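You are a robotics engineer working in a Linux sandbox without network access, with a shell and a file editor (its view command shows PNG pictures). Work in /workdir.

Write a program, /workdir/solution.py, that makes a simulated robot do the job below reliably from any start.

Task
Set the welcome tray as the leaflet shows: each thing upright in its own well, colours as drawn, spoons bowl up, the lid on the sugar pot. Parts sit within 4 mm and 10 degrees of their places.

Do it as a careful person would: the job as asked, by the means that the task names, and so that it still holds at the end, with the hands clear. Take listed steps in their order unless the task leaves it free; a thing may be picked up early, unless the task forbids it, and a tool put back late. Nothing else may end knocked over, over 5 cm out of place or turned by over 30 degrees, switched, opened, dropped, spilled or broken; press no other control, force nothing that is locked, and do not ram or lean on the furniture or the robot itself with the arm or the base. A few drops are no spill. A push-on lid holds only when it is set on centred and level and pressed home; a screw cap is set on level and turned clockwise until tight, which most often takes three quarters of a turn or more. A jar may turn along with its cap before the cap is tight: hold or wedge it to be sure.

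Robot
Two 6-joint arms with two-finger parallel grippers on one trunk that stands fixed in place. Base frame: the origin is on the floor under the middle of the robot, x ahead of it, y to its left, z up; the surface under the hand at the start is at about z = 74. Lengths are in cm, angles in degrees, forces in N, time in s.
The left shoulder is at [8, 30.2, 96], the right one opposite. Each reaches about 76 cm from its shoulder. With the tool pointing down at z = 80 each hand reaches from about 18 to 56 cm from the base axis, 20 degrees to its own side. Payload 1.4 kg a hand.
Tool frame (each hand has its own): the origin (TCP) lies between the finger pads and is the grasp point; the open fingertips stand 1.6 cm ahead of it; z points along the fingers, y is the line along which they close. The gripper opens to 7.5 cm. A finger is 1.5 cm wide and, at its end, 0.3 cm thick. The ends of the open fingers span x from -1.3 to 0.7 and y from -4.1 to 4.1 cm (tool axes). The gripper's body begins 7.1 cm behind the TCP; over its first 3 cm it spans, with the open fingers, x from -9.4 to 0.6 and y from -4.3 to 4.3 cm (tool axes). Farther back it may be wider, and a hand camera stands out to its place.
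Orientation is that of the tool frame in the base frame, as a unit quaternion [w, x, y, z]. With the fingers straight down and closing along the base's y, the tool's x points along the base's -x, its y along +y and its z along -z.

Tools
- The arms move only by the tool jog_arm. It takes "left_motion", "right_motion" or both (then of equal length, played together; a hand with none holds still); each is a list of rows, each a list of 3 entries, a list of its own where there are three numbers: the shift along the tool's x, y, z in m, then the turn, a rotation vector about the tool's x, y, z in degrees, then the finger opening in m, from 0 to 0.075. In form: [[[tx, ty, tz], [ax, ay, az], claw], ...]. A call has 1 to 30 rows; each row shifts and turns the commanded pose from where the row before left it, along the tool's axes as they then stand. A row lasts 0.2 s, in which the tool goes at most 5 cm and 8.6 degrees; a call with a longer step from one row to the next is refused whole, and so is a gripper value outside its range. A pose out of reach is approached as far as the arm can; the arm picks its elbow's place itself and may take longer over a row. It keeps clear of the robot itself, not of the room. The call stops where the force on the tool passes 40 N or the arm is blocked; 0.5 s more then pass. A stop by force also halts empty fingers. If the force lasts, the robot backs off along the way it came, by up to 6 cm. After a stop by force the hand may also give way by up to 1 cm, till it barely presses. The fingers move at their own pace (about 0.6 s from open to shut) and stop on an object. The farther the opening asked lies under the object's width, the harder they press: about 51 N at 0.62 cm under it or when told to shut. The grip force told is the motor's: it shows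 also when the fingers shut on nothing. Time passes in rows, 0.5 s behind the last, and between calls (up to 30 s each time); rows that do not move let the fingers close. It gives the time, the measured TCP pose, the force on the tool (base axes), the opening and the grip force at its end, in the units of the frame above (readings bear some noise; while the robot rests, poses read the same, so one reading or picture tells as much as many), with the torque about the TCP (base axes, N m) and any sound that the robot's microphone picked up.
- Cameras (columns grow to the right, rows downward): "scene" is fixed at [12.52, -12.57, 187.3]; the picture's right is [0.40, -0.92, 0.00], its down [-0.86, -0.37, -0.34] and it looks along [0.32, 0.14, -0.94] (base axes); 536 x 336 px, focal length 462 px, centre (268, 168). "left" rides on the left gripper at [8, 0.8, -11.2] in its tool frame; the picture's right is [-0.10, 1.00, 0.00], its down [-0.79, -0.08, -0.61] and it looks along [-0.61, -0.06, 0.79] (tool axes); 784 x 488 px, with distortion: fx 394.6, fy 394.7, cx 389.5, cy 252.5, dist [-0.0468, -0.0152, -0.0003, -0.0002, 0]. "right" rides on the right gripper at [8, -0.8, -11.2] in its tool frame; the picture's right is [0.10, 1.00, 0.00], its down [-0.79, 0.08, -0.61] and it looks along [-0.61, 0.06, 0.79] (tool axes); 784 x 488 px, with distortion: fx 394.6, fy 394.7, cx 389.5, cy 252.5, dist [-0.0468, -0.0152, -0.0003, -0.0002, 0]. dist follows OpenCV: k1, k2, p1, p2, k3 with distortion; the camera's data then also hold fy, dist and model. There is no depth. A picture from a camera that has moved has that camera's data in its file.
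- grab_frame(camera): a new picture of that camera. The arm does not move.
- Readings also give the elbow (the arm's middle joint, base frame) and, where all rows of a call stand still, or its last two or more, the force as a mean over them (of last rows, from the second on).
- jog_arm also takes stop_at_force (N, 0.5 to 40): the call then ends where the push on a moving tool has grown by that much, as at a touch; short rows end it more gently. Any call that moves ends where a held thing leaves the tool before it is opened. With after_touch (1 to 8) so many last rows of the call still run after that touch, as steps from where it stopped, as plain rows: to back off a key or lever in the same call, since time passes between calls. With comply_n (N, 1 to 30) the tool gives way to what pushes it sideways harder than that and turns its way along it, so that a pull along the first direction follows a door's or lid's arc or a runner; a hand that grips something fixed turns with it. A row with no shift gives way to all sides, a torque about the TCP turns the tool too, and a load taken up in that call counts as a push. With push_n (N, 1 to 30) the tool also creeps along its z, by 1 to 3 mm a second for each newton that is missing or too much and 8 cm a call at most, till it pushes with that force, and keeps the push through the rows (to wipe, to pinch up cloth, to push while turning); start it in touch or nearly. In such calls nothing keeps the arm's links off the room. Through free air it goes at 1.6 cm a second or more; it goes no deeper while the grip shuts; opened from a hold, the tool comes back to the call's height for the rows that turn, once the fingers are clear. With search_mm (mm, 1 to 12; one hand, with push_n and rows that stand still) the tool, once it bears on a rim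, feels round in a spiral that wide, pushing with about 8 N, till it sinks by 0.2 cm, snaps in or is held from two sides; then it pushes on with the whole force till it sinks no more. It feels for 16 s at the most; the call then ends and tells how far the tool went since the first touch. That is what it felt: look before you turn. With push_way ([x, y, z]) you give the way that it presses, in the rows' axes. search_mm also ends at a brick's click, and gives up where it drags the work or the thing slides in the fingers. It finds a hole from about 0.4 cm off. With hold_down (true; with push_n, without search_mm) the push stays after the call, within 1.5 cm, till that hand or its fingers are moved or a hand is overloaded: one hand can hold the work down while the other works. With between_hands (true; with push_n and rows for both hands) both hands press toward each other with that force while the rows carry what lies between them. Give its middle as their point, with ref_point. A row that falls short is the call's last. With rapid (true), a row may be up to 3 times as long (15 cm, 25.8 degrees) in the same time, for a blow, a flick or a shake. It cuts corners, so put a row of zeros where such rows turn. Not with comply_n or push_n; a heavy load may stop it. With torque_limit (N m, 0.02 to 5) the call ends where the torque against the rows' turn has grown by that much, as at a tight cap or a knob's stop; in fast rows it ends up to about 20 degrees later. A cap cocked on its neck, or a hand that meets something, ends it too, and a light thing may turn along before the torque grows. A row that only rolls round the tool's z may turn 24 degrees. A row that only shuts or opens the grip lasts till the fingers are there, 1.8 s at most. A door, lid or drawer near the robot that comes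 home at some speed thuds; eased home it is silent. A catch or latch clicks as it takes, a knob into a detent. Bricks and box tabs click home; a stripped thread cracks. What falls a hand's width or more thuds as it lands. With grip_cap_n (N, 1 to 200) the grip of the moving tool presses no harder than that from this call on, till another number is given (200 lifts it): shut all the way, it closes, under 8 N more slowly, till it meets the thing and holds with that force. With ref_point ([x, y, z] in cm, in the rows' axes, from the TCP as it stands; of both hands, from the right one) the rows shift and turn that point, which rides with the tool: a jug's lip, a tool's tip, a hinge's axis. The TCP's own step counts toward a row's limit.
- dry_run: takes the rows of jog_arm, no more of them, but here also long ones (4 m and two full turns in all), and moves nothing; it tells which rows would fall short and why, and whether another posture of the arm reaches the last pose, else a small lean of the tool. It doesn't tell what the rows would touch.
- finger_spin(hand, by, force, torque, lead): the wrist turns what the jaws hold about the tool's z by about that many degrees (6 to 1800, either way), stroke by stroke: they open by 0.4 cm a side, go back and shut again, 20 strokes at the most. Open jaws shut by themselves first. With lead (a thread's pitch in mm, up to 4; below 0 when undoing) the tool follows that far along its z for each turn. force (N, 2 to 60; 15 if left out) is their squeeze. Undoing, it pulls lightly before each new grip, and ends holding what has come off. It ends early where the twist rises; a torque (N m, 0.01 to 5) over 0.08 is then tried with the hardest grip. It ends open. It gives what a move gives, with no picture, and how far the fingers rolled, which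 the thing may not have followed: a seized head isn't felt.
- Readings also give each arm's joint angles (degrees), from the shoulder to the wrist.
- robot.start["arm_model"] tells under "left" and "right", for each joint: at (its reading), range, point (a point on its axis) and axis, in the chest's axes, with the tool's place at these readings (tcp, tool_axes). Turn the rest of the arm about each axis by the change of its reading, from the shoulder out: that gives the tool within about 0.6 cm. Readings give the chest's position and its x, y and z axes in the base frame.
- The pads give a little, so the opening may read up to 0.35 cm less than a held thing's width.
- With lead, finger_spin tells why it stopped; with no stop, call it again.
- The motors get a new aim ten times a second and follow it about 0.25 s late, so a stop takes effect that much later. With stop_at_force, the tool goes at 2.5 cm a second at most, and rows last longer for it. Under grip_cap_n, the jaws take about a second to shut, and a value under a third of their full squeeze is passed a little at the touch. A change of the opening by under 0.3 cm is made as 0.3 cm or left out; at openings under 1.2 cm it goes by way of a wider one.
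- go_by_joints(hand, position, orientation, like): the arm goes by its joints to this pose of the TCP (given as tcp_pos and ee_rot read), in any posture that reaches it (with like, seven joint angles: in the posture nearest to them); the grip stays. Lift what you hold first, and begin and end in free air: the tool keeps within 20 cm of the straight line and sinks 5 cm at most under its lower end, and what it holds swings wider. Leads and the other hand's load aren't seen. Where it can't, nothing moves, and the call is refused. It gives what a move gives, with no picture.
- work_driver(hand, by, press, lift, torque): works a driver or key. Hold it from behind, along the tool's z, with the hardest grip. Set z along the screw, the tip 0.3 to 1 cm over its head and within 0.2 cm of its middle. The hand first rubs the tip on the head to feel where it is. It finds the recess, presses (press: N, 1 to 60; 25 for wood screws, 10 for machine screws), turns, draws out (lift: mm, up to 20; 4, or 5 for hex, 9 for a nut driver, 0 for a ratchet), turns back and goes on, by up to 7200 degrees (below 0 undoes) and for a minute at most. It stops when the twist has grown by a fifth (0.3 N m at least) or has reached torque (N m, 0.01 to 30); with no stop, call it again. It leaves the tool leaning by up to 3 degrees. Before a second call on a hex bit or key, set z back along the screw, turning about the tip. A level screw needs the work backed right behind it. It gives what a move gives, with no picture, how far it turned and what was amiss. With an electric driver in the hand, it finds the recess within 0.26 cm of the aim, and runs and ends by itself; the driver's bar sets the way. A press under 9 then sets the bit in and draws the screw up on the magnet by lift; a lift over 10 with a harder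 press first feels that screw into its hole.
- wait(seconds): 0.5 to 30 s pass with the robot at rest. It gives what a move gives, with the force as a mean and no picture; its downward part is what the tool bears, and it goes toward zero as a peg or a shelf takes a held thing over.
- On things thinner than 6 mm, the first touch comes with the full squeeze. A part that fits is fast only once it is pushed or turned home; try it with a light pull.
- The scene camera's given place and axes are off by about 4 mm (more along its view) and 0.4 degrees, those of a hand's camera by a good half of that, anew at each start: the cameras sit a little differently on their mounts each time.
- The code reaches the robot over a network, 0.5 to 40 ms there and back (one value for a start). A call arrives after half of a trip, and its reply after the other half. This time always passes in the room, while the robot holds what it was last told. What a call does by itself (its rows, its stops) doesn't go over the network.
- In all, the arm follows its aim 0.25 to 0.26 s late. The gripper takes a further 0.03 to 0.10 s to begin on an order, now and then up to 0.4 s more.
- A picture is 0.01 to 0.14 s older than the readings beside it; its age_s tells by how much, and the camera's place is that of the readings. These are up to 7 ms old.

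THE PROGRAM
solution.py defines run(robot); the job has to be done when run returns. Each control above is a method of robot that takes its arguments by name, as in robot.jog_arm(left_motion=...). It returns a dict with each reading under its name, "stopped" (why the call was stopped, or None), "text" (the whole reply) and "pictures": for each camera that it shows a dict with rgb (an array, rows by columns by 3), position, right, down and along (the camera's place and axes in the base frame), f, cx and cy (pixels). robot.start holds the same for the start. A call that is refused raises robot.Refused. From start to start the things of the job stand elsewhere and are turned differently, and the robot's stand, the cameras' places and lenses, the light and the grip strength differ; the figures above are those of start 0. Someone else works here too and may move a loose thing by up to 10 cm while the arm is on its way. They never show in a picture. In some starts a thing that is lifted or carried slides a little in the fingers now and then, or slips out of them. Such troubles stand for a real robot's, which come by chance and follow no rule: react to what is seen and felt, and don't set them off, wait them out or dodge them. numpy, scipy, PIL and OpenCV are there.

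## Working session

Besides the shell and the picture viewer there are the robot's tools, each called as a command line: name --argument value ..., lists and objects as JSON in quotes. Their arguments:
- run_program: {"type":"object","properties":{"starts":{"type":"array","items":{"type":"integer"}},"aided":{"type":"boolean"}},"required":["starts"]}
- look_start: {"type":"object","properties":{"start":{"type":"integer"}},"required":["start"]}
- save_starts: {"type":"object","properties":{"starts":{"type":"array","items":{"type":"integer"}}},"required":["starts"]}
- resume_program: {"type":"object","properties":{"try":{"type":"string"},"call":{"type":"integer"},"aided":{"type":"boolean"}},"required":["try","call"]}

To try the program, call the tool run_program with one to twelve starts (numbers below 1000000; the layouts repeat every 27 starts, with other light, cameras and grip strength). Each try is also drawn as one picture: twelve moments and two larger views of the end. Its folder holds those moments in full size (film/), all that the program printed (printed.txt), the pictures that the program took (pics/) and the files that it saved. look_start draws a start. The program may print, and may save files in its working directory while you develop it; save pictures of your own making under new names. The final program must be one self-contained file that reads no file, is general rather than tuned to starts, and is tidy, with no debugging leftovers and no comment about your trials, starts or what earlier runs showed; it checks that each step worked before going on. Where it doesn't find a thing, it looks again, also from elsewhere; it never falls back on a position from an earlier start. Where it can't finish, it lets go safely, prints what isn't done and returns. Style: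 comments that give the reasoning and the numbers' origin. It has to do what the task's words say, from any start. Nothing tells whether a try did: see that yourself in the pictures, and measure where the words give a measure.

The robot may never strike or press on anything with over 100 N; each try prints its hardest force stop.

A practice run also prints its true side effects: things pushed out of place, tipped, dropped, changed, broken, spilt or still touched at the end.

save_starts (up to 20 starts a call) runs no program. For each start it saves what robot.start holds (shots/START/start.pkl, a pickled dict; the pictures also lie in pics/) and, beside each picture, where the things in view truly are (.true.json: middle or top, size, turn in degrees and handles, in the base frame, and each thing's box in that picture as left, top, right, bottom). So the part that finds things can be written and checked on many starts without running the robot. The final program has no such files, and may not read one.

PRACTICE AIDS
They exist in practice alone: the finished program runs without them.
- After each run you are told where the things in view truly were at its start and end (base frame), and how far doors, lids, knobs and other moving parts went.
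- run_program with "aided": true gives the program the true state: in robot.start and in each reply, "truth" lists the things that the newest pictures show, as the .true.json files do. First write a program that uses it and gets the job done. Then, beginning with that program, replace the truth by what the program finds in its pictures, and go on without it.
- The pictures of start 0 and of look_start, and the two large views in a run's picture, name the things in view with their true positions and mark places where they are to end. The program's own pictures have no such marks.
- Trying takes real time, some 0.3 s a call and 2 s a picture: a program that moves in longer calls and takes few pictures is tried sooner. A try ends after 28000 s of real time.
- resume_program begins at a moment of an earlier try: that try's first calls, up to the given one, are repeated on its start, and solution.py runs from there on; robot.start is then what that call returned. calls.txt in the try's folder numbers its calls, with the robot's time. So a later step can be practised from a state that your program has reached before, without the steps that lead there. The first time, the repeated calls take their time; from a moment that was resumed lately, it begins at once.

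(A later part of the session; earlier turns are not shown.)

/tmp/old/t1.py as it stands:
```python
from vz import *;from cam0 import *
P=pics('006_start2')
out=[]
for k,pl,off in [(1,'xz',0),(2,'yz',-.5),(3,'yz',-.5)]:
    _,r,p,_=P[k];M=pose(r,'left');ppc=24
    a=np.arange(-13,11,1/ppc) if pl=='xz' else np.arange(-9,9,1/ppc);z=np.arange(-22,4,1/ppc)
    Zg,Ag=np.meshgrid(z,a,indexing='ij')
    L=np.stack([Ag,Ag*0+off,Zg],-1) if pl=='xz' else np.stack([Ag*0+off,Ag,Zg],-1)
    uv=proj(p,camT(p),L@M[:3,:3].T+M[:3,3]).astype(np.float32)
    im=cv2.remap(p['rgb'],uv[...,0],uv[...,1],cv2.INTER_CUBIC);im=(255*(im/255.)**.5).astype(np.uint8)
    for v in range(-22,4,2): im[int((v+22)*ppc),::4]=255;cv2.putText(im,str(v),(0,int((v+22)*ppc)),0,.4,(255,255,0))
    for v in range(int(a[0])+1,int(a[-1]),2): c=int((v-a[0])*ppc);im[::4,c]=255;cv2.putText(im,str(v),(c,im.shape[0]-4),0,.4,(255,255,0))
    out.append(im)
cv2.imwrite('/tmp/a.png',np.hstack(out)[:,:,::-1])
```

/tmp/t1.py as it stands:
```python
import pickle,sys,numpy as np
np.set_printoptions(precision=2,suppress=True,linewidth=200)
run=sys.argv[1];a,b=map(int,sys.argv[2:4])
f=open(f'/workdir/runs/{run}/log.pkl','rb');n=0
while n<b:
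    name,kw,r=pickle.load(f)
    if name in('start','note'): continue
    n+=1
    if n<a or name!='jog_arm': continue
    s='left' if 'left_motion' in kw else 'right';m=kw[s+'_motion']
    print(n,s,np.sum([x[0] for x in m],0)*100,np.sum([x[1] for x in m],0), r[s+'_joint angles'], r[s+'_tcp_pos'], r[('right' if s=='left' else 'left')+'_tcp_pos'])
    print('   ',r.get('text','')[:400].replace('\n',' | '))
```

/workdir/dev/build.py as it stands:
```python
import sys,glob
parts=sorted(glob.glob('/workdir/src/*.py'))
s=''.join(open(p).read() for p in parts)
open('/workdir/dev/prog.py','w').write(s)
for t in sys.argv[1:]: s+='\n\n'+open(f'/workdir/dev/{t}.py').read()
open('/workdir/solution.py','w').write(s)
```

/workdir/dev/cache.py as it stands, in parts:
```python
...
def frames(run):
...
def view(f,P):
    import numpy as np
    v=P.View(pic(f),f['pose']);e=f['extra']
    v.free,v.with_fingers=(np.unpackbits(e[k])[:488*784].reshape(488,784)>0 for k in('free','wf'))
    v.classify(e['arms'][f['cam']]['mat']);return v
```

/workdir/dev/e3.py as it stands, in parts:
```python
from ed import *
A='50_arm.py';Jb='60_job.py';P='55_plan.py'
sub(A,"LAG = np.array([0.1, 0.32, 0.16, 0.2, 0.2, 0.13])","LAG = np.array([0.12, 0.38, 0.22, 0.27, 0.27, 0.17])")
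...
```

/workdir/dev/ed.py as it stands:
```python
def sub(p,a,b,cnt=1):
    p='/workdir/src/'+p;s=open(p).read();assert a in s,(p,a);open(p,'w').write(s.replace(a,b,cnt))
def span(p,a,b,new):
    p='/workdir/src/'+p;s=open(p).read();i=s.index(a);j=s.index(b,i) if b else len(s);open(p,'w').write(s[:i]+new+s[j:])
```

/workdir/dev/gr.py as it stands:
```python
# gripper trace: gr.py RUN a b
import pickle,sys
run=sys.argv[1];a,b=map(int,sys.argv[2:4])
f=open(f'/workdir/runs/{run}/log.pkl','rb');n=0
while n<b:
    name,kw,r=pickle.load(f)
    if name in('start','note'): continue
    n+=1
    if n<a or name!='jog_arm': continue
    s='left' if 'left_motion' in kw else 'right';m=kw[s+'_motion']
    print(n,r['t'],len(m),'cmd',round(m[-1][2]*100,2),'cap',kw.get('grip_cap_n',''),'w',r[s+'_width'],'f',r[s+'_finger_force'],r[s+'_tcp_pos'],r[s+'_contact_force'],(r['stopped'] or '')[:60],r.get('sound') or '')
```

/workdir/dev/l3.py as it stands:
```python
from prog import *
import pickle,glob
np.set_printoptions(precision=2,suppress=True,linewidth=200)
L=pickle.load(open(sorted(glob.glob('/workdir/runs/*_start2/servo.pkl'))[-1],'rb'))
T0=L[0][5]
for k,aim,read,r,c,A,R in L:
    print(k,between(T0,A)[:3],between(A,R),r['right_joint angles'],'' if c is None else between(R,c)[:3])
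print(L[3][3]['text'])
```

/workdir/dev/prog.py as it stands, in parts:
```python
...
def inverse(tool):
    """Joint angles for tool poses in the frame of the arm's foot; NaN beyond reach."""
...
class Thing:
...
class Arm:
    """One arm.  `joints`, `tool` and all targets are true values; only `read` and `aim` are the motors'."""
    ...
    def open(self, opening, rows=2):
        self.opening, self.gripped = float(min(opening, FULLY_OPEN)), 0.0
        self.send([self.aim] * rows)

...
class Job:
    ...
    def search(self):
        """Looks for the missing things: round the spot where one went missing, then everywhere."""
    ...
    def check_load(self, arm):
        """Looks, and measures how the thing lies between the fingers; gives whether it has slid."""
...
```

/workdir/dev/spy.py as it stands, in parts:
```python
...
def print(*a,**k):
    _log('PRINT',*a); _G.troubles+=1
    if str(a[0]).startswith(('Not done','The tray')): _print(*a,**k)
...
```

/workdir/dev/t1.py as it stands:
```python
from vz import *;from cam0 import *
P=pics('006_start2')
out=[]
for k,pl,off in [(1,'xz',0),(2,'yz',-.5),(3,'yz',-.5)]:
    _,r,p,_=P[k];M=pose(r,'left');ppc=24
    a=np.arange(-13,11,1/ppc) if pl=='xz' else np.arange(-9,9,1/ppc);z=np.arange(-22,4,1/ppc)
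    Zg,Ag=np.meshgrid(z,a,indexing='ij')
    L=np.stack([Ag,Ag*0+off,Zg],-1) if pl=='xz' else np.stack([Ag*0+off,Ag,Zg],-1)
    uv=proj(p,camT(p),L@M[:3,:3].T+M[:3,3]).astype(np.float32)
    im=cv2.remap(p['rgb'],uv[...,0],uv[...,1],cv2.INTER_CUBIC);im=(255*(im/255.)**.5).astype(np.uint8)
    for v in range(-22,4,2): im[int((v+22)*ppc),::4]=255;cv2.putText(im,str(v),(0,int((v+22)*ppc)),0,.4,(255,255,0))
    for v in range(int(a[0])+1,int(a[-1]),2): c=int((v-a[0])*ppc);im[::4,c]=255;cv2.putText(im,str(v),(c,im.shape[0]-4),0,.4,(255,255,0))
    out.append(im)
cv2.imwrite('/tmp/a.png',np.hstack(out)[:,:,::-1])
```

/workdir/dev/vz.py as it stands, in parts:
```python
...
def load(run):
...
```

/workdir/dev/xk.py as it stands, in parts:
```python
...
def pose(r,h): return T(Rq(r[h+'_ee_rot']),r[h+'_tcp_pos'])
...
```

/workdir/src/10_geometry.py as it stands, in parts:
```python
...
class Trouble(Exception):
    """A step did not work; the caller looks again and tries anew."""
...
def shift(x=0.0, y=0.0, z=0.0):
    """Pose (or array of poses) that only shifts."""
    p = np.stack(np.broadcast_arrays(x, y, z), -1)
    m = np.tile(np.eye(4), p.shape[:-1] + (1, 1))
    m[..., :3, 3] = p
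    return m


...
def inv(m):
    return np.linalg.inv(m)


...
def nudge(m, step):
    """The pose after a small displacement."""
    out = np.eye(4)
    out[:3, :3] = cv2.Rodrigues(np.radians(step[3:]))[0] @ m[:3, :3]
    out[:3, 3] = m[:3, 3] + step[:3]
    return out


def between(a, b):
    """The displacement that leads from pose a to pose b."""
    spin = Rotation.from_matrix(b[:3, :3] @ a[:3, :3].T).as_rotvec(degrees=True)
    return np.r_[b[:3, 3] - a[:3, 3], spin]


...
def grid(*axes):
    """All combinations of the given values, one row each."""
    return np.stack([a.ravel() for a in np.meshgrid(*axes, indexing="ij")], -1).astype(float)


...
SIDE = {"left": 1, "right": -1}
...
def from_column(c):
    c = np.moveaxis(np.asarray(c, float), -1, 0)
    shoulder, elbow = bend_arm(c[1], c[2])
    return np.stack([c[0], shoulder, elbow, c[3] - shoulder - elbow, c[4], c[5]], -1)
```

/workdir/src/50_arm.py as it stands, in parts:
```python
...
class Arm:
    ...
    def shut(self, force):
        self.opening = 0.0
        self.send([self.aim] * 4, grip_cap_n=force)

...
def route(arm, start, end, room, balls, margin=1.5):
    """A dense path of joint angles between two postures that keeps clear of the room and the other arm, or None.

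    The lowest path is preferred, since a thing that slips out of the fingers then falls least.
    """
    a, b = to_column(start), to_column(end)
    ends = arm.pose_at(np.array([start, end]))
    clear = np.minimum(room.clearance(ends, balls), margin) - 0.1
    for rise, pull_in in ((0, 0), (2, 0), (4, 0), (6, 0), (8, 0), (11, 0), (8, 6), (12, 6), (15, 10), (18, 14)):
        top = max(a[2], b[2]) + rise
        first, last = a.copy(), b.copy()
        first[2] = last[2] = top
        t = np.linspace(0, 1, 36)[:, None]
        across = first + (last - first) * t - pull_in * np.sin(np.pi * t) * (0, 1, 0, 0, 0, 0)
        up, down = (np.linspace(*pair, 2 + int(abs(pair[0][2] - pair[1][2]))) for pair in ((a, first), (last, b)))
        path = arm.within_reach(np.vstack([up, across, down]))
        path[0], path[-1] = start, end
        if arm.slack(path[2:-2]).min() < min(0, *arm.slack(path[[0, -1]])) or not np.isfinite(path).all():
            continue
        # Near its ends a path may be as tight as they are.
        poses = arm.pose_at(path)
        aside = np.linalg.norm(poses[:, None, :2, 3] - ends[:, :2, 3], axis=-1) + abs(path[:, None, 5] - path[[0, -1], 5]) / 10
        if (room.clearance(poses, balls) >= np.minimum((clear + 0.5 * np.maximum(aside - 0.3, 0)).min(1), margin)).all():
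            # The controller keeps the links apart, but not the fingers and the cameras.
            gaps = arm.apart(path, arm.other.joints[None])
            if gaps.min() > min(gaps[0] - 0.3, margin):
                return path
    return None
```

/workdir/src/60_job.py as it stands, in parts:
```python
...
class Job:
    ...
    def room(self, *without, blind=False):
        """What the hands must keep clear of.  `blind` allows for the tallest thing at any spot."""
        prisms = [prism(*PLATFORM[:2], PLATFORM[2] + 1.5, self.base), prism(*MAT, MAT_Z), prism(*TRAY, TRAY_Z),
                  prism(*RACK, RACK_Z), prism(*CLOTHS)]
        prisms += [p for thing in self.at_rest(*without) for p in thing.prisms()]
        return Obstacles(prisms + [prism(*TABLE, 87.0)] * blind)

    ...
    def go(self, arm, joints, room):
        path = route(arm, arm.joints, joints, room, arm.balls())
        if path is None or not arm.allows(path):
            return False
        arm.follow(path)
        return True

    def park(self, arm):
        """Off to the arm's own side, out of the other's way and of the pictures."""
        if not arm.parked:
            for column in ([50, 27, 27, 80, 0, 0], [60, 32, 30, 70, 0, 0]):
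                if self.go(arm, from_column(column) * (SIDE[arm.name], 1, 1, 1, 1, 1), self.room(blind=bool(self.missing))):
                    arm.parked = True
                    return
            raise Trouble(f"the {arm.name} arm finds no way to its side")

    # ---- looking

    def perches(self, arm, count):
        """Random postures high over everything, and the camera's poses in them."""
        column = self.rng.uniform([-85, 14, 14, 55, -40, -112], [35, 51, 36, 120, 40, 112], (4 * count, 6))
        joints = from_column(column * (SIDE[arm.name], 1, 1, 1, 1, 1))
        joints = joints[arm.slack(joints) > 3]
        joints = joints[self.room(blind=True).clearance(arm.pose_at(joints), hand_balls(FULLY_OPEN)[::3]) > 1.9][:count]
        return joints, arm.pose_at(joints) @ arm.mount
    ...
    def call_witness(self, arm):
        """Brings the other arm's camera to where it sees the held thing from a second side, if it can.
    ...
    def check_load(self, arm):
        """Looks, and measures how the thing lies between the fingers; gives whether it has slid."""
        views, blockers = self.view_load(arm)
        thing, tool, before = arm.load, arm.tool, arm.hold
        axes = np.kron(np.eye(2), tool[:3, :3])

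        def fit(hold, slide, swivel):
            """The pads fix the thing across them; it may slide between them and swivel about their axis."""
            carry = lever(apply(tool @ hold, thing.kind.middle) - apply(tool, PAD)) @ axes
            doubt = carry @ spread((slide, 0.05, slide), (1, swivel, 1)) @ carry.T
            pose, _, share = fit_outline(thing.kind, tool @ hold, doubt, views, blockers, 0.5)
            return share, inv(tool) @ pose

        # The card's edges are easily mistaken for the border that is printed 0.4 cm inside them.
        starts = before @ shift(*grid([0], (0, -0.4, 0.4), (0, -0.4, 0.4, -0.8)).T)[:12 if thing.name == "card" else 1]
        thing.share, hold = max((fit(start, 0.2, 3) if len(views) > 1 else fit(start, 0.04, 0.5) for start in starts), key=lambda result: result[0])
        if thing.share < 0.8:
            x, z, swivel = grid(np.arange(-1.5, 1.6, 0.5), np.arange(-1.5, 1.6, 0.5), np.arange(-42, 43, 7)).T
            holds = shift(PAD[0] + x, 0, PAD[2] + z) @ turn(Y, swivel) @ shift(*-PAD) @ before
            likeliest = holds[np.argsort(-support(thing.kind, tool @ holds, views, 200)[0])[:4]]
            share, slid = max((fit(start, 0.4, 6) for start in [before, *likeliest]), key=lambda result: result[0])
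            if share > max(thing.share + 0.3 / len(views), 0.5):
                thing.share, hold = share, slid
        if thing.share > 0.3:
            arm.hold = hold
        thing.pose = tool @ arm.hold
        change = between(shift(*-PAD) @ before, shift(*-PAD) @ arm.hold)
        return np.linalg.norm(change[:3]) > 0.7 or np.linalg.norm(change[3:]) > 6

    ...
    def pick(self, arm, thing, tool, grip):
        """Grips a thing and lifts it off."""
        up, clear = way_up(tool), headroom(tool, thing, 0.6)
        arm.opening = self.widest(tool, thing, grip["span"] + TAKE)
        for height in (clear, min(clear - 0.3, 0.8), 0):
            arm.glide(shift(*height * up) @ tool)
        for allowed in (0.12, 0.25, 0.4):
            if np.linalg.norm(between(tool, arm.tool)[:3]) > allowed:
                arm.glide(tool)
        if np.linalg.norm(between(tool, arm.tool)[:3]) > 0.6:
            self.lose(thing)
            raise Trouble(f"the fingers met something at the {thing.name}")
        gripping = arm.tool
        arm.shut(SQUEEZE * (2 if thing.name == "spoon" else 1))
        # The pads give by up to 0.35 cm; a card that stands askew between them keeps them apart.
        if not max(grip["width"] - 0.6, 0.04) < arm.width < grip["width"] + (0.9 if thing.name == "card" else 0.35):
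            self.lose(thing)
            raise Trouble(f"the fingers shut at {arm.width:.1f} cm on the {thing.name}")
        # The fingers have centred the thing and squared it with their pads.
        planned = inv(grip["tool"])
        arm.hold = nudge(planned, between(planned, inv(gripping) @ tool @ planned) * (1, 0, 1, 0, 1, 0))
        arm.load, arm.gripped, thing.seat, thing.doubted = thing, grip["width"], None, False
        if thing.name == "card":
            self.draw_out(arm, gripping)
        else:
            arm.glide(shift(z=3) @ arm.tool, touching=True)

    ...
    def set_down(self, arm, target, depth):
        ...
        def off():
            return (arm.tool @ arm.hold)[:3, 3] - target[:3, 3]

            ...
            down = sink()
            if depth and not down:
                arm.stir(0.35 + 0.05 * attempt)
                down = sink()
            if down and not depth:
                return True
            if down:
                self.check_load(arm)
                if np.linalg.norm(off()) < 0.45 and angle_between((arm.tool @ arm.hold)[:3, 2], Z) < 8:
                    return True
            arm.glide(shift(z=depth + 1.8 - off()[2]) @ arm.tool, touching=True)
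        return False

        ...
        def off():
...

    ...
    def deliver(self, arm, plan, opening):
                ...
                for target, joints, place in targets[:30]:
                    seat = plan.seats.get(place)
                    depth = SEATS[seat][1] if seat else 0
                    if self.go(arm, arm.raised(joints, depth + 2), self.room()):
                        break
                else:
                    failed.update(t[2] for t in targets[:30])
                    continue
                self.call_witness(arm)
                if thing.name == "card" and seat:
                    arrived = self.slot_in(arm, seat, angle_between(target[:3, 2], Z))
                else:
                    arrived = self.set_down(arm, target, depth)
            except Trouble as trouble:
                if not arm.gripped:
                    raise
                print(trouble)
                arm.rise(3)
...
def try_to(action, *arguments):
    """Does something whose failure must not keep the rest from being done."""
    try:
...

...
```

View /tmp/a.png

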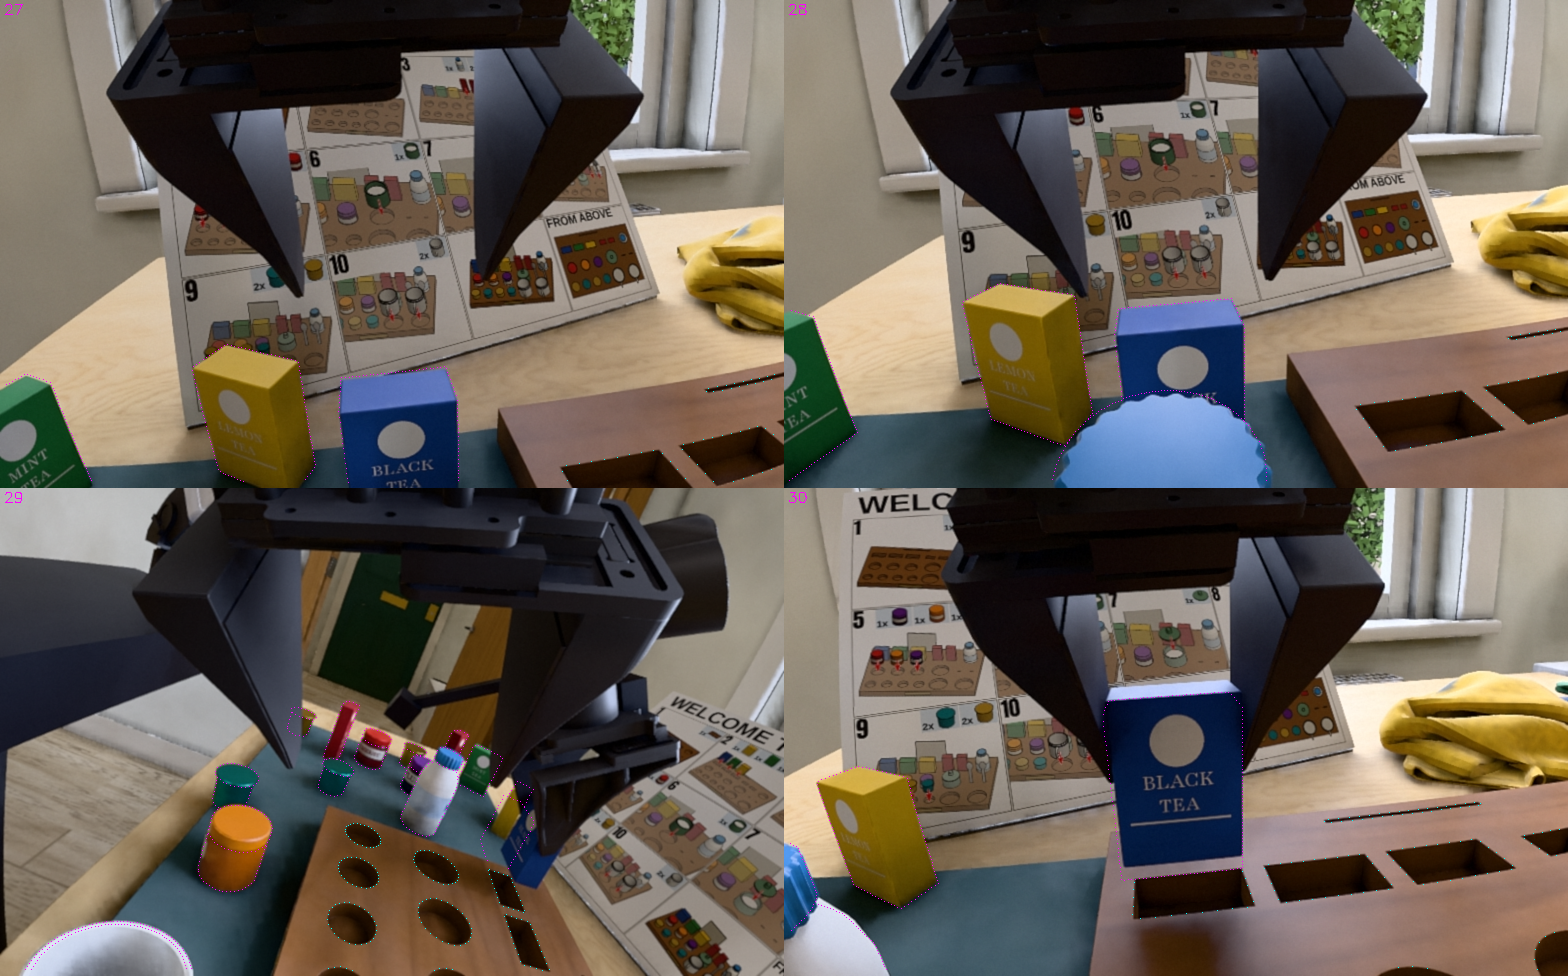

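```bash
cd /workdir/dev; cat cache.py; wc -l l1.py l2.py l3.py l4.py; cat l4.py | head -60
```

```text
# cache.py RUN: per-picture cache of a run (png-encoded) for quick access
import sys,pickle,os,glob,cv2
def rundir(r):
    return r if 'start' in r else sorted(glob.glob(f'/workdir/runs/*_start{r}'))[-1].split('/')[-1]
def frames(run):
    run=rundir(run);p=f'/workdir/data/r{run}.pkl'
    if os.path.exists(p): return pickle.load(open(p,'rb'))
    f=open(f'/workdir/runs/{run}/log.pkl','rb');out={};last=None
    while True:
        try: name,kw,r=pickle.load(f)
        except Exception: break
        if name=='grab_frame': pic=list(r['pictures'].values())[0];tr=r.get('truth');cam=kw['camera']
        if name in('jog_arm','start'): last=r
        if name=='note' and kw['kind']=='state':
            if kw['pose'] is not None: out[kw['pic']]=dict(pose=kw['pose'],truth=tr,cam=cam,pic=pic,first=kw['things'],extra=kw.get('extra'),width=last[cam+'_width'])
            if kw['pic'] in out: out[kw['pic']]['things']=kw['things']
    return out
def pic(f): return {**f['pic'],'rgb':cv2.imdecode(f['pic']['rgb'],1)}
def view(f,P):
    import numpy as np
    v=P.View(pic(f),f['pose']);e=f['extra']
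    v.free,v.with_fingers=(np.unpackbits(e[k])[:488*784].reshape(488,784)>0 for k in('free','wf'))
    v.classify(e['arms'][f['cam']]['mat']);return v
  30 l1.py
  23 l2.py
   8 l3.py
  23 l4.py
  84 total
from prog import *
import vz,sys
np.set_printoptions(precision=2,suppress=True,linewidth=220)
def trace(run):
    L=vz.load(run);st=L[0][2];out=[]
    def rd(r,n):
        w,x,y,z=r[n+'_ee_rot'];m=shift(*r[n+'_tcp_pos']);m[:3,:3]=Rotation.from_quat([x,y,z,w]).as_matrix();return m
    cmd={n:rd(st,n) for n in SIDE};k=0
    for name,kw,r in L[1:]:
        if name=='note':continue
        k+=1
        if name!='jog_arm':continue
        for n in SIDE:
            if n+'_motion' in kw:
                for t,a,c in kw[n+'_motion']:
                    m=shift(*np.array(t)*100);m[:3,:3]=Rotation.from_rotvec(a,degrees=True).as_matrix();cmd[n]=cmd[n]@m
                F=inv(shift(6,30*SIDE[n],96))
                out.append(dict(k=k,n=n,rows=len(kw[n+'_motion']),aim=inverse(F@cmd[n]),read=inverse(F@rd(r,n)),ja=np.array(r[n+'_joint angles']),cart=between(cmd[n],rd(r,n)),f=r[n+'_contact_force'],t=r['t']))
    return out
if __name__=='__main__':
    T=trace(sys.argv[1]);a,b=int(sys.argv[2]),int(sys.argv[3])
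    for p,e in zip(T,T[1:]):
        if a<=e['k']<=b: print(e['k'],e['rows'],'daim',e['aim']-p['aim'],'lag',e['aim']-e['read'],'dja',np.delete(e['ja']-p['ja'],2),'c',e['cart'][:3],e['f'])
```

```bash
cd /workdir/dev; cat > lr.py <<'E'
# replay of check_load: lr.py RUN... ; prints those with a big error
import sys,time,pickle,numpy as np
import prog as P
from cache import frames,view,rundir
np.set_printoptions(precision=2,suppress=True,linewidth=200)
NAME={'blue tea carton':'blue tea','green tea carton':'green tea','yellow tea carton':'yellow tea','shortbread packet':'shortbread','small milk bottle':'milk','mini red jam jar':'red jam','mini orange jam jar':'orange jam','mini purple jam jar':'purple jam','gold coffee capsule':'gold capsule','teal coffee capsule':'teal capsule','blue rimmed cup':'cup','coffee spoon':'spoon','green sugar pot':'pot','sugar pot lid':'lid','welcome card':'card'}
class A:
    fingers=P.Arm.fingers
def cases(run):
    F=frames(run);ks=sorted(F);i=0
    while i<len(ks):
        f=F[ks[i]];ar=f['extra']['arms'];w=[n for n in ar if ar[n]['load'] is not None]
        n=sum(not ar[a]['parked'] for a in ar)
        if not w: i+=1;continue
        yield w[0],[F[k] for k in ks[i:i+n]],ks[i]
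        i+=n
def setup(w,fs):
    e=fs[-1]['extra'];J=P.Job.__new__(P.Job);J.base=e['base'];J.things=[P.Thing(*t) for t in fs[-1]['first']];J.arms=[]
    for n in('right','left'):
        a=A();a.__dict__.update(e['arms'][n]);a.name=n
        if a.load is not None: a.load=J.things[a.load]
        J.arms.append(a)
    J.arms[0].other,J.arms[1].other=J.arms[::-1]
    V=[view(f,P) for f in fs];J.look_on=lambda:V
    return J,next(a for a in J.arms if a.name==w)
def error(th,fs):
    o=fs[-1]['extra']['o'];c=[t for f in fs for t in f['truth'] or [] if NAME.get(t['name'])==th.name]
    if not c or o is None: return None
    p=th.centre+(1.05*th.pose[:3,0] if th.name=='cup' else 0)
    e=min((p-(t['centre']-o) for t in c),key=np.linalg.norm)
    return e if np.linalg.norm(e)<3 else None
if __name__=='__main__':
    E=[];T=0
    for run in sys.argv[1:]:
        for w,fs,k in cases(run):
            J,a=setup(w,fs);b=a.hold;t=time.process_time();slid=J.check_load(a);T+=time.process_time()-t
            e=error(a.load,fs)
            if e is None: continue
            E.append(e)
            if np.linalg.norm(e)>0.27: print(run,k,a.load.name,len(fs),f's{a.load.share:.2f}',e,'slid' if slid else '')
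    E=np.array(E);print(len(E),'rms',np.sqrt((E**2).mean(0)),'cpu',T/len(E))
E
export OMP_NUM_THREADS=1; time python lr.py 033_start26 033_start12 033_start0 033_start14
```

```text
033_start26 29 blue tea 2 s0.58 [-0.04  0.04 -0.49] 
033_start26 31 blue tea 2 s0.73 [-0.04  0.13 -0.49] 
033_start26 33 blue tea 2 s0.55 [-0.04  0.07 -0.51] 
033_start26 35 blue tea 2 s0.83 [-0.01  0.07 -0.46] 
033_start26 37 blue tea 2 s0.64 [-0.06  0.07 -0.51] 
033_start26 39 blue tea 2 s0.82 [-0.02  0.11 -0.47] 
033_start26 41 blue tea 2 s0.60 [-0.04  0.08 -0.5 ] 
033_start26 43 blue tea 2 s0.84 [ 0.01  0.08 -0.46] 
033_start26 45 blue tea 2 s0.62 [-0.01  0.09 -0.47] 
033_start26 47 blue tea 2 s0.86 [ 0.02  0.1  -0.51] 
033_start26 49 blue tea 2 s0.53 [ 0.02  0.12 -0.55] 
033_start26 77 yellow tea 2 s0.76 [ 0.29 -0.04 -0.15] 
033_start26 97 shortbread 2 s0.65 [ 0.05 -0.01 -0.6 ] 
033_start26 99 shortbread 2 s0.83 [-0.01 -0.1  -0.65] 
033_start12 37 green tea 2 s0.60 [ 0.01  0.06 -0.39] 
033_start12 51 yellow tea 2 s0.61 [-0.01  0.07 -0.51] 
033_start12 53 yellow tea 2 s0.70 [ 0.03  0.13 -0.35] 
033_start12 59 shortbread 2 s0.53 [ 0.1   0.07 -0.43] 
033_start12 121 purple jam 2 s0.41 [-0.03  0.29  0.02] 
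033_start12 137 purple jam 2 s0.62 [ 0.05  0.03 -0.52] 
033_start12 139 purple jam 2 s0.69 [ 0.05  0.07 -0.43] 
033_start12 216 teal capsule 2 s0.53 [0.11 0.28 0.09] 
033_start12 218 teal capsule 2 s0.44 [0.15 0.28 0.04] 
033_start12 220 teal capsule 2 s0.41 [0.12 0.25 0.07] 
033_start12 222 teal capsule 2 s0.64 [-0.38  0.   -0.33] slid
033_start12 224 teal capsule 2 s0.64 [ 0.39 -0.09  0.01] 
033_start12 254 cup 2 s0.55 [0.03 0.24 0.2 ] 
152 rms [0.08 0.08 0.19] cpu 0.4187843119407894
real	1m23.950s
user	1m22.629s
sys	0m0.916s
```

```bash
cd /workdir/dev; cat > /tmp/t4.py <<'E'
import pickle,sys,numpy as np,re
np.set_printoptions(precision=2,suppress=True,linewidth=200)
for run in sys.argv[1:]:
    f=open(f'/workdir/runs/{run}/log.pkl','rb');n=0;last=None
    L=open(f'/workdir/runs/{run}/log.txt').read().split('\n')
    while True:
        try: name,kw,r=pickle.load(f)
        except EOFError: break
        if name in('start','note'): continue
        n+=1
        if name!='jog_arm': continue
        s='left' if 'left_motion' in kw else 'right'
        if 'grip_cap_n' in kw:
            i=next(i for i,l in enumerate(L) if re.match(rf' *{n} +shut',l))
            ld=next((l for l in L[i:i+25] if ' load ' in l),'');pk=next(l for l in L[i::-1] if 'PICK' in l)
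            m=re.search(r's(\d\.\d\d).*dh \[(.*?)\].*err\[(.*?)\]',ld)
            if m: print(n,re.search(r'PICK (.*?) \[',pk)[1],re.search(r'lean \S+ w\S+',pk)[0],'move',np.array(r[s+'_tcp_pos'])-last[s+'_tcp_pos'],'s',m[1],'dh',np.array(m[2].split(),float)[[0,2,4]],'err',m[3])
        last=r
E
python /tmp/t4.py 033_start26 033_start12 | cut -c1-150
```

```text
97 blue tea left lean 36 w4.6 move [-0.09 -0.03 -0.3 ] s 0.58 dh [ 0.06  0.19 -0.69] err -0.04  0.04 -0.49
196 blue tea left lean 24 w4.6 move [ 0.01  0.11 -0.21] s 0.71 dh [-0.19 -0.1  -0.15] err  0.1   0.11 -0.08
235 green tea left lean 46 w2.2 move [-0.1   0.21 -0.24] s 0.79 dh [-0.34  0.03 -0.62] err  0.04  0.03 -0.02
267 green tea right lean 36 w2.2 move [ 0.01 -0.09 -0.12] s 0.86 dh [-0.22 -0.11 -0.54] err 0.02 0.05 0.09
305 yellow tea left lean 46 w4.6 move [-0.08 -0.03 -0.15] s 0.77 dh [-0.16  0.19 -4.93] err  0.29 -0.04 -0.15
335 yellow tea left lean 24 w4.6 move [-0.22 -0.23 -0.36] s 0.89 dh [-0.34 -0.3  -1.58] err -0.05  0.07  0.01
368 yellow tea right lean 24 w2.2 move [-0.03 -0.08 -0.13] s 0.89 dh [-0.27 -0.19 -0.07] err 0.03 0.04 0.01
404 shortbread right lean 36 w1.6 move [-0.07 -0.06 -0.48] s 0.65 dh [ 0.09  0.08 -0.27] err  0.05 -0.01 -0.7 
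466 shortbread left lean 24 w3.0 move [-0.11 -0.06 -0.3 ] s 0.75 dh [-0.19 -0.23 -0.4 ] err  0.02  0.04 -0.01
498 shortbread right lean 24 w1.6 move [-0.12  0.03 -0.1 ] s 0.81 dh [-0.05 -0.18 -0.07] err  0.03  0.01 -0.03
101 blue tea right lean 24 w4.6 move [-0.02 -0.04 -0.21] s 0.82 dh [-0.19 -0.15  0.35] err  0.13  0.05 -0.1 
139 green tea left lean 24 w2.2 move [-0.11 -0.01 -0.34] s 0.90 dh [-0.11 -0.52  0.15] err 0.02 0.07 0.05
171 green tea right lean 24 w2.2 move [-0.04 -0.11 -0.24] s 0.70 dh [-0.28 -0.11  0.6 ] err -0.01  0.14 -0.09
208 yellow tea right lean 46 w2.2 move [-0.14 -0.13 -0.46] s 0.59 dh [ 0.01  0.02 -0.33] err -0.01  0.08 -0.51
244 shortbread right lean 12 w3.0 move [-0.04 -0.11 -0.38] s 0.53 dh [-0.15 -0.04 -0.91] err  0.1   0.07 -0.43
310 shortbread left lean 24 w3.0 move [-0.02  0.02 -0.17] s 0.72 dh [-0.06 -0.26 -0.92] err  0.04 -0.01  0.08
342 shortbread right lean -0 w1.6 move [-0.07 -0.1  -0.22] s 0.67 dh [-0.04 -0.07  1.07] err -0.02  0.15 -0.15
380 milk right lean 24 w4.2 move [-0.07 -0.01 -0.11] s 0.90 dh [-0.06 -0.1   0.01] err -0.06  0.13 -0.04
468 red jam right lean 24 w4.0 move [-0.11 -0.02 -0.22] s 0.86 dh [-0.16 -0.21 -1.35] err -0.01 -0.   -0.07
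504 orange jam right lean -0 w4.0 move [ 0.05  0.   -0.24] s 0.73 dh [-0.05 -0.17  2.54] err  0.11 -0.07 -0.17
543 purple jam left lean -30 w4.0 move [ 0.   -0.07  0.02] s 0.44 dh [-0.01 -0.02  0.07] err -0.03  0.29  0.01
623 purple jam right lean 24 w4.0 move [-0.06 -0.04 -0.37] s 0.62 dh [-0.06  0.08  0.4 ] err  0.05  0.02 -0.52
661 pot right lean 0 w5.2 move [-0.08 -0.03  0.09] s 0.70 dh [ 0.06 -0.05  1.98] err -0.03  0.04 -0.02
732 spoon right lean 25 w2.1 move [0.02 0.03 0.  ] s 0.86 dh [-0.01 -0.14 -1.3 ] err -0.11  0.06  0.04
768 spoon right lean 25 w2.1 move [ 0.06 -0.06 -0.22] s 0.83 dh [-0.05 -0.29 -0.05] err -0.08  0.09  0.03
815 gold capsule right lean 0 w3.4 move [-0.13 -0.07 -0.27] s 0.79 dh [ 0.09 -0.36  2.29] err 0.02 0.03 0.03
851 teal capsule right lean 0 w3.4 move [-0.03 -0.03 -0.1 ] s 0.82 dh [ 0.01 -0.22  2.28] err -0.08  0.14  0.04
886 gold capsule right lean -0 w3.4 move [-0.01 -0.06 -0.24] s 0.86 dh [-0.01 -0.19 -2.02] err  0.01  0.03 -0.1 
957 teal capsule right lean -22 w3.4 move [0.15 0.05 0.07] s 0.50 dh [ 0.06  0.   -2.26] err 0.04 0.05 0.21
1087 teal capsule left lean 6 w3.4 move [-0.03 -0.22  0.15] s 0.74 dh [ 0.23  0.09 -2.41] err -0.12 -0.02  0.03
1119 teal capsule left lean -38 w3.4 move [ 0.08 -0.06  0.17] s 0.73 dh [-0.08 -0.06  3.13] err -0.    0.15  0.11
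1179 cup right lean 4 w5.7 move [-0.01 -0.12  0.01] s 0.55 dh [ 0.01 -0.09 -2.15] err 0.03 0.24 0.2 
1209 cup right lean 24 w5.7 move [ 0.04 -0.01 -0.1 ] s 0.65 dh [-0.04 -0.29 -0.75] err -0.07  0.11  0.09
1256 cup right lean 4 w5.7 move [ 0.11 -0.06  0.03] s 0.74 dh [-0.03  0.12  0.21] err 0.05 0.13 0.11
1286 cup right lean 24 w5.7 move [-0.09  0.   -0.14] s 0.56 dh [-0.15 -0.25 -1.04] err -0.03  0.02  0.03
```

```bash
cd /workdir/dev; cat > /tmp/e1.py <<'E'
from ed import *
sub('60_job.py','''        # The card's edges are easily mistaken for the border that is printed 0.4 cm inside them.
        starts = before @ shift(*grid([0], (0, -0.4, 0.4), (0, -0.4, 0.4, -0.8)).T)[:12 if thing.name == "card" else 1]
        thing.share, hold = max((fit(start, 0.2, 3) if len(views) > 1 else fit(start, 0.04, 0.5) for start in starts), key=lambda result: result[0])
''','''        # The outline is easily mistaken for an edge inside it: that of a bright top, or the card's printed border.
        moves = grid([0], (0, -0.4, 0.4), (0, -0.4, 0.4, -0.8)) if thing.name == "card" else grid([0], [0], (0, 0.4, -0.4))
        fits = [fit(before @ shift(*move), *((0.2, 3) if len(views) > 1 else (0.04, 0.5))) for move in moves]
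        thing.share, hold = max(fits, key=lambda result: result[0] + 0.04 * (result is fits[0]))
''')
sub('60_job.py','''        # The fingers have centred the thing and squared it with their pads.
        planned = inv(grip["tool"])
        arm.hold = nudge(planned, between(planned, inv(gripping) @ tool @ planned) * (1, 0, 1, 0, 1, 0))
''','''        # The fingers have centred the thing and squared it with their pads; the hand sinks a little while they shut.
        planned = inv(grip["tool"])
        found = inv(gripping if thing.name == "card" else arm.tool) @ tool @ planned
        arm.hold = nudge(planned, between(planned, found) * (1, 0, 1, 0, 1, 0))
''')
sub('60_job.py','''                if np.linalg.norm(off()) < 0.45 and angle''','''                if np.linalg.norm(np.maximum(off(), (-np.inf, -np.inf, 0))) < 0.45 and angle''')
sub('60_job.py','''                self.call_witness(arm)
''','''                try_to(self.call_witness, arm)
''')
span('60_job.py','    def park(self, arm):','    # ---- looking','''    def park(self, arm):
        """Off to the arm's own side, out of the other's way and of the pictures; if the other bars the way, it goes first."""
        for mover, column in itertools.product((arm, arm.other, arm), ([50, 27, 27, 80, 0, 0], [60, 32, 30, 70, 0, 0])):
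            if not (arm.parked or mover.parked):
                joints = from_column(column) * (SIDE[mover.name], 1, 1, 1, 1, 1)
                mover.parked = self.go(mover, joints, self.room(blind=bool(self.missing)))
        if not arm.parked:
            raise Trouble(f"the {arm.name} arm finds no way to its side")

''')
sub('50_arm.py','''    for rise, pull_in in ((0, 0), (2, 0), (4, 0), (6, 0), (8, 0), (11, 0), (8, 6), (12, 6), (15, 10), (18, 14)):
        top = max(a[2], b[2]) + rise
        first, last = a.copy(), b.copy()
        first[2] = last[2] = top
''','''    for rise, pull_in in ((0, 0), (2, 0), (4, 0), (6, 0), (8, 0), (11, 0), (8, 6), (12, 6), (15, 10), (18, 14), (-np.inf, 0)):
        first, last = a.copy(), b.copy()
        first[2], last[2] = np.maximum((a[2], b[2]), max(a[2], b[2]) + rise)
''')
E
PYTHONPATH=.:$PYTHONPATH python /tmp/e1.py; python build.py rec spy;  export OMP_NUM_THREADS=1; python lr.py 033_start26 033_start0 > /tmp/o1 & python lr.py 033_start12 033_start14 > /tmp/o2; wait; cat /tmp/o1 /tmp/o2
```

```text
033_start26 31 blue tea 2 s0.73 [-0.04  0.13 -0.49] 
033_start26 35 blue tea 2 s0.83 [-0.01  0.07 -0.46] 
033_start26 39 blue tea 2 s0.82 [-0.02  0.11 -0.47] 
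033_start26 43 blue tea 2 s0.84 [ 0.01  0.08 -0.46] 
033_start26 47 blue tea 2 s0.86 [ 0.02  0.1  -0.51] 
033_start26 99 shortbread 2 s0.83 [-0.01 -0.1  -0.65] 
033_start0 63 shortbread 2 s0.81 [0.02 0.07 0.31] 
64 rms [0.05 0.06 0.17] cpu 0.49362261925
033_start12 216 teal capsule 2 s0.59 [ 0.06  0.23 -0.42] 
033_start12 218 teal capsule 2 s0.49 [ 0.16  0.29 -0.52] 
033_start12 220 teal capsule 2 s0.49 [0.09 0.26 0.37] 
033_start12 222 teal capsule 2 s0.64 [-0.38  0.   -0.33] slid
033_start12 224 teal capsule 2 s0.64 [ 0.39 -0.09  0.01] 
033_start12 254 cup 2 s0.55 [0.03 0.24 0.2 ] 
033_start14 55 yellow tea 2 s0.84 [ 0.04 -0.1  -0.66] 
88 rms [0.09 0.09 0.13] cpu 0.7441030401704548
```

```bash
cd /workdir/dev; cat > /tmp/e1.py <<'E'
from ed import *
sub('60_job.py','''        moves = grid([0], (0, -0.4, 0.4), (0, -0.4, 0.4, -0.8)) if thing.name == "card" else grid([0], [0], (0, 0.4, -0.4))
''','''        sideways, upward, inertia = ((0, -0.4, 0.4), (0, -0.4, 0.4, -0.8), 0) if thing.name == "card" else ([0], (0, 0.4, -0.4), 0.15)
        moves = grid([0], sideways, upward)
''')
sub('60_job.py','0.04 * (result is fits[0])','inertia * (result is fits[0])')
E
PYTHONPATH=.:$PYTHONPATH python /tmp/e1.py; python build.py rec spy;  export OMP_NUM_THREADS=1; python lr.py 033_start26 033_start0 > /tmp/o1 & python lr.py 033_start12 033_start14 > /tmp/o2; wait; cat /tmp/o1 /tmp/o2; awk '$1>=269 && $1<=290' ../runs/033_start12/log.txt | cut -c1-150 | grep -v confirm | head -20
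```

```text
033_start26 31 blue tea 2 s0.73 [-0.04  0.13 -0.49] 
033_start26 35 blue tea 2 s0.83 [-0.01  0.07 -0.46] 
033_start26 39 blue tea 2 s0.82 [-0.02  0.11 -0.47] 
033_start26 43 blue tea 2 s0.84 [ 0.01  0.08 -0.46] 
033_start26 47 blue tea 2 s0.86 [ 0.02  0.1  -0.51] 
033_start26 99 shortbread 2 s0.83 [-0.01 -0.1  -0.65] 
64 rms [0.05 0.06 0.16] cpu 0.48024461296875004
033_start12 53 yellow tea 2 s0.70 [ 0.03  0.13 -0.35] 
033_start12 121 purple jam 2 s0.41 [-0.03  0.29  0.02] 
033_start12 139 purple jam 2 s0.69 [ 0.05  0.07 -0.43] 
033_start12 216 teal capsule 2 s0.53 [0.11 0.28 0.09] 
033_start12 218 teal capsule 2 s0.44 [0.15 0.28 0.04] 
033_start12 220 teal capsule 2 s0.41 [0.12 0.25 0.07] 
033_start12 222 teal capsule 2 s0.64 [-0.38  0.   -0.33] slid
033_start12 224 teal capsule 2 s0.64 [ 0.39 -0.09  0.01] 
033_start12 254 cup 2 s0.55 [0.03 0.24 0.2 ] 
033_start14 55 yellow tea 2 s0.84 [ 0.04 -0.1  -0.66] 
88 rms [0.09 0.1  0.12] cpu 0.7177561229545452
 269 ===== shortbread 2 cpu 80
 271 PICK shortbread right [ 2.47 42.97 79.  ] lean 46 w1.6 site [0.   0.75 6.5 ] [ 48.  67. -45.  28.  24. -26.]
 274   pic 65 right 0/0.00 d0.00,0.00 0/0.00 d0.00,0.00 0/0.00 d0.00,0.00
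 277   pic 66 right 0/0.00 d0.00,0.00 0/0.00 d0.00,0.00 0/0.00 d0.00,0.00
 278    glide [ 0.08  0.05 -0.56] miss [-0.04 -0.06 -0.03] 0.3 
 279    glide [ 0.05  0.06 -1.71] miss [ 0.    0.06 -0.05] 0.3 
 280    glide [-0.   -0.06 -0.75] miss [-0.04 -0.13 -0.14] 0.5 
 281    glide [0.04 0.13 0.14] miss [ 0.2   0.15 -0.18] 0.6 
 282    glide [-0.2  -0.15  0.18] miss [-0.24 -0.16 -0.31] 0.8 
 283    glide [0.24 0.16 0.31] miss [0.31 0.22 1.12] 1.2 
 283 PRINT shortbread 2: the fingers met something at the shortbread
 284 SEARCH ['shortbread']
 289   pic 67 left 35/0.51 d0.02,0.04
```

```bash
cd /workdir/dev; python gr.py 033_start12 276 285; awk '$1>=271 && $1<=300' ../runs/033_start12/log.txt | cut -c1-150 | grep -E "confirm|SEARCH" | head; python /tmp/t1.py 033_start12 279 283 | grep -v "^    t"; OMP_NUM_THREADS=1 python ov.py 033_start12 65 66
```

```text
276 441.8 5 cmd 3.6 cap  w 3.71 f 0.1 [45.54, 21.56, 86.4] [-2.0, -2.6, -0.1]  
278 443.3 4 cmd 3.6 cap  w 3.71 f 0.1 [45.6, 21.56, 85.78] [-3.0, -1.2, -0.2]  
279 444.8 5 cmd 3.6 cap  w 3.71 f 0.1 [45.65, 21.7, 84.0] [-3.0, -1.2, 1.3]  
280 446.1 4 cmd 3.6 cap  w 3.71 f 0.0 [45.62, 21.53, 83.15] [3.0, 3.1, -0.4]  
281 447.3 3 cmd 3.6 cap  w 3.71 f 0.1 [45.88, 21.77, 83.11] [1.8, 0.4, 0.3]  
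282 448.4 3 cmd 3.6 cap  w 3.71 f 0.0 [45.4, 21.49, 82.95] [3.1, 2.8, -0.7]  
283 449.7 4 cmd 3.6 cap  w 3.71 f 0.0 [46.0, 21.82, 84.47] [-2.8, -1.7, -0.2]  
284 451.9 8 cmd 3.6 cap  w 3.71 f 0.1 [44.86, 20.65, 90.9] [-1.2, -0.7, -1.1]  
 274   confirm shortbread True  c0.47 s1.00 d0.41  err[ 0.23  0.12 -0.  ] tilt 0/0
 277   confirm shortbread True  c0.60 s0.79 d0.19  err[ 0.26  0.31 -0.01] tilt 0/0
 284 SEARCH ['shortbread']
 298   confirm red jam True  c0.80 s0.75 d0.21  err[-0.2   0.   -0.02] tilt 0/0
 298   confirm gold capsule True  c0.68 s0.95 d0.28  err[-9.19 15.45 -0.  ] tilt 0/0
 298   confirm orange jam True  c0.72 s0.86 d0.24  err[-0.21 -0.09 -0.  ] tilt 0/0
 298   confirm milk True  c0.59 s0.66 d0.22  err[-0.12 -0.11 -0.01] tilt 0/0
 298   confirm purple jam True  c0.24 s0.40 d0.13  err[-0.26  0.49  0.2 ] tilt 180/90
 298 SEARCHED, missing []
279 right [1.36 0.07 1.33] [-0.04 -0.17 -0.19] [47.4, 70.9, 0.0, 35.1, 31.6, 62.8, -28.2] [45.65, 21.7, 84.0] [24.46, 52.51, 98.8]
280 right [-0.03 -0.21  0.02] [ 0.91 -0.39  0.05] [47.4, 70.4, 0.0, 37.8, 29.4, 63.2, -27.9] [45.62, 21.53, 83.15] [24.46, 52.51, 98.8]
281 right [0.26 0.02 0.32] [-0.6  -0.23 -0.24] [47.3, 71.0, 0.0, 37.2, 28.7, 62.6, -28.1] [45.88, 21.77, 83.11] [24.45, 52.49, 98.8]
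282 right [-0.26  0.29 -0.41] [0.14 0.66 0.44] [47.5, 70.4, 0.0, 38.1, 29.6, 62.9, -27.8] [45.4, 21.49, 82.95] [24.44, 52.49, 98.8]
283 right [-0.57 -0.43 -0.15] [ 0.27 -1.14 -0.79] [47.3, 70.1, 0.0, 36.3, 29.9, 62.7, -28.3] [46.0, 21.82, 84.47] [24.44, 52.49, 98.8]
```

View /tmp/a.png

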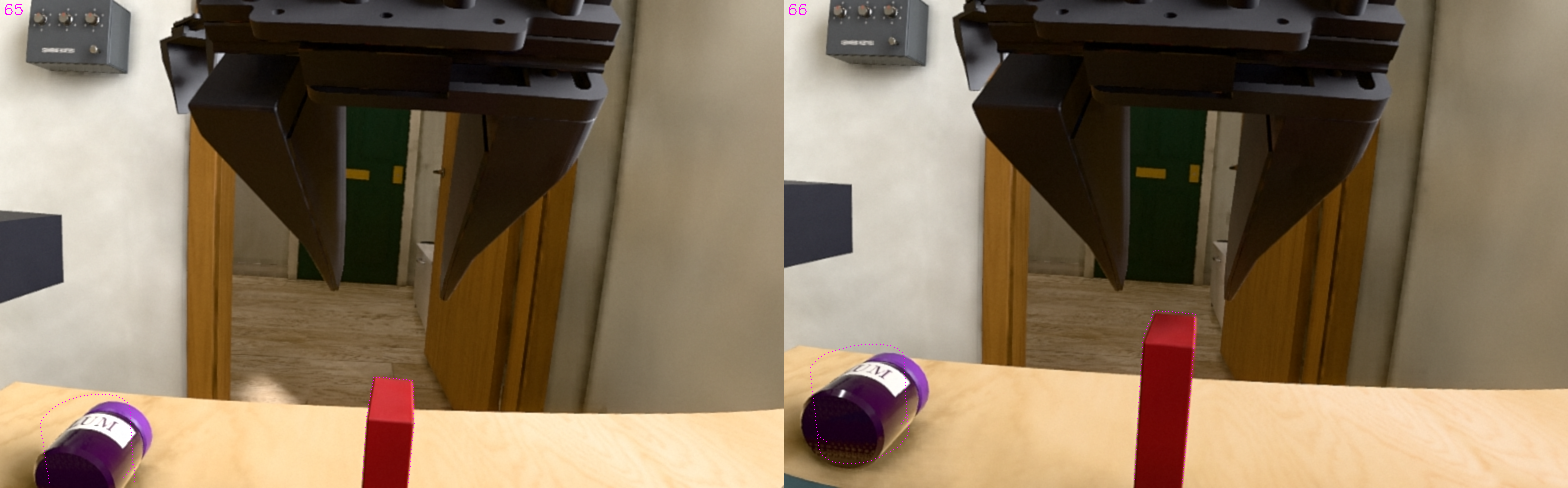

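```bash
cd /workdir/dev; cat > /tmp/t5.py <<'E'
import pickle,sys,numpy as np,re
import prog as P
np.set_printoptions(precision=2,suppress=True,linewidth=200)
def rd(r,n):
    w,x,y,z=r[n+'_ee_rot'];m=P.shift(*r[n+'_tcp_pos']);m[:3,:3]=P.Rotation.from_quat([x,y,z,w]).as_matrix();return P.inverse(P.inv(P.shift(6,30*P.SIDE[n],96))@m)
for run in sys.argv[1:]:
    f=open(f'/workdir/runs/{run}/log.pkl','rb');n=0;last=None;ls=None;D=[];S=[];O=[]
    while True:
        try: name,kw,r=pickle.load(f)
        except EOFError: break
        if name!='jog_arm': continue
        s='left' if 'left_motion' in kw else 'right'
        still=np.abs([x[0] for x in kw[s+'_motion']]).max()<1e-6
        if ls and ls!=s: D.append(np.r_[np.array(r[ls+'_tcp_pos'])-last[ls+'_tcp_pos'],rd(r,ls)-rd(last,ls)])
        elif ls and still: (S if 'grip_cap_n' in kw else O).append(np.r_[np.array(r[ls+'_tcp_pos'])-last[ls+'_tcp_pos'],rd(r,ls)-rd(last,ls)])
        last,ls=r,s
    for k,A in (('idle',D),('shut',S),('open',O)):
        A=np.array(A);print(run,k,len(A),'mean',A.mean(0)[:3],'rms',np.sqrt((A**2).mean(0)))
E
PYTHONPATH=.:$PYTHONPATH python /tmp/t5.py 033_start26 033_start12 033_start0 033_start14 025_start8
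```

```text
033_start26 idle 53 mean [-0.02  0.01 -0.03] rms [0.06 0.05 0.15 0.08 0.18 0.33 0.28 0.08 0.09]
033_start26 shut 10 mean [-0.08 -0.02 -0.24] rms [0.1  0.12 0.27 0.14 0.15 0.41 0.51 0.38 0.18]
033_start26 open 10 mean [-0.   -0.02  0.02] rms [0.04 0.05 0.07 0.07 0.09 0.26 0.2  0.13 0.09]
033_start12 idle 131 mean [-0.01  0.   -0.  ] rms [0.02 0.02 0.03 0.04 0.06 0.09 0.09 0.05 0.06]
033_start12 shut 28 mean [-0.02 -0.04 -0.15] rms [0.08 0.07 0.22 0.08 0.25 0.41 0.45 0.19 0.2 ]
033_start12 open 33 mean [ 0.04 -0.01  0.01] rms [0.07 0.04 0.04 0.06 0.06 0.11 0.31 0.09 0.07]
033_start0 idle 99 mean [-0.01 -0.   -0.  ] rms [0.02 0.01 0.03 0.03 0.06 0.12 0.1  0.06 0.05]
033_start0 shut 24 mean [-0.01  0.01 -0.1 ] rms [0.14 0.05 0.16 0.08 0.23 0.28 0.32 0.19 0.2 ]
033_start0 open 26 mean [ 0.05 -0.    0.03] rms [0.13 0.06 0.1  0.06 0.09 0.29 0.41 0.14 0.18]
033_start14 idle 101 mean [-0.    0.01  0.  ] rms [0.02 0.03 0.03 0.04 0.08 0.12 0.11 0.06 0.05]
033_start14 shut 23 mean [-0.01 -0.01 -0.06] rms [0.08 0.07 0.17 0.09 0.18 0.27 0.39 0.2  0.22]
033_start14 open 24 mean [ 0.06 -0.01  0.03] rms [0.15 0.06 0.09 0.06 0.09 0.36 0.56 0.16 0.1 ]
025_start8 idle 81 mean [-0.  0.  0.] rms [0.02 0.02 0.03 0.05 0.06 0.09 0.09 0.06 0.05]
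025_start8 shut 22 mean [-0.04  0.01 -0.12] rms [0.11 0.07 0.19 0.09 0.2  0.36 0.47 0.23 0.23]
025_start8 open 26 mean [ 0.04 -0.01  0.06] rms [0.11 0.06 0.17 0.06 0.07 0.34 0.33 0.09 0.07]
```

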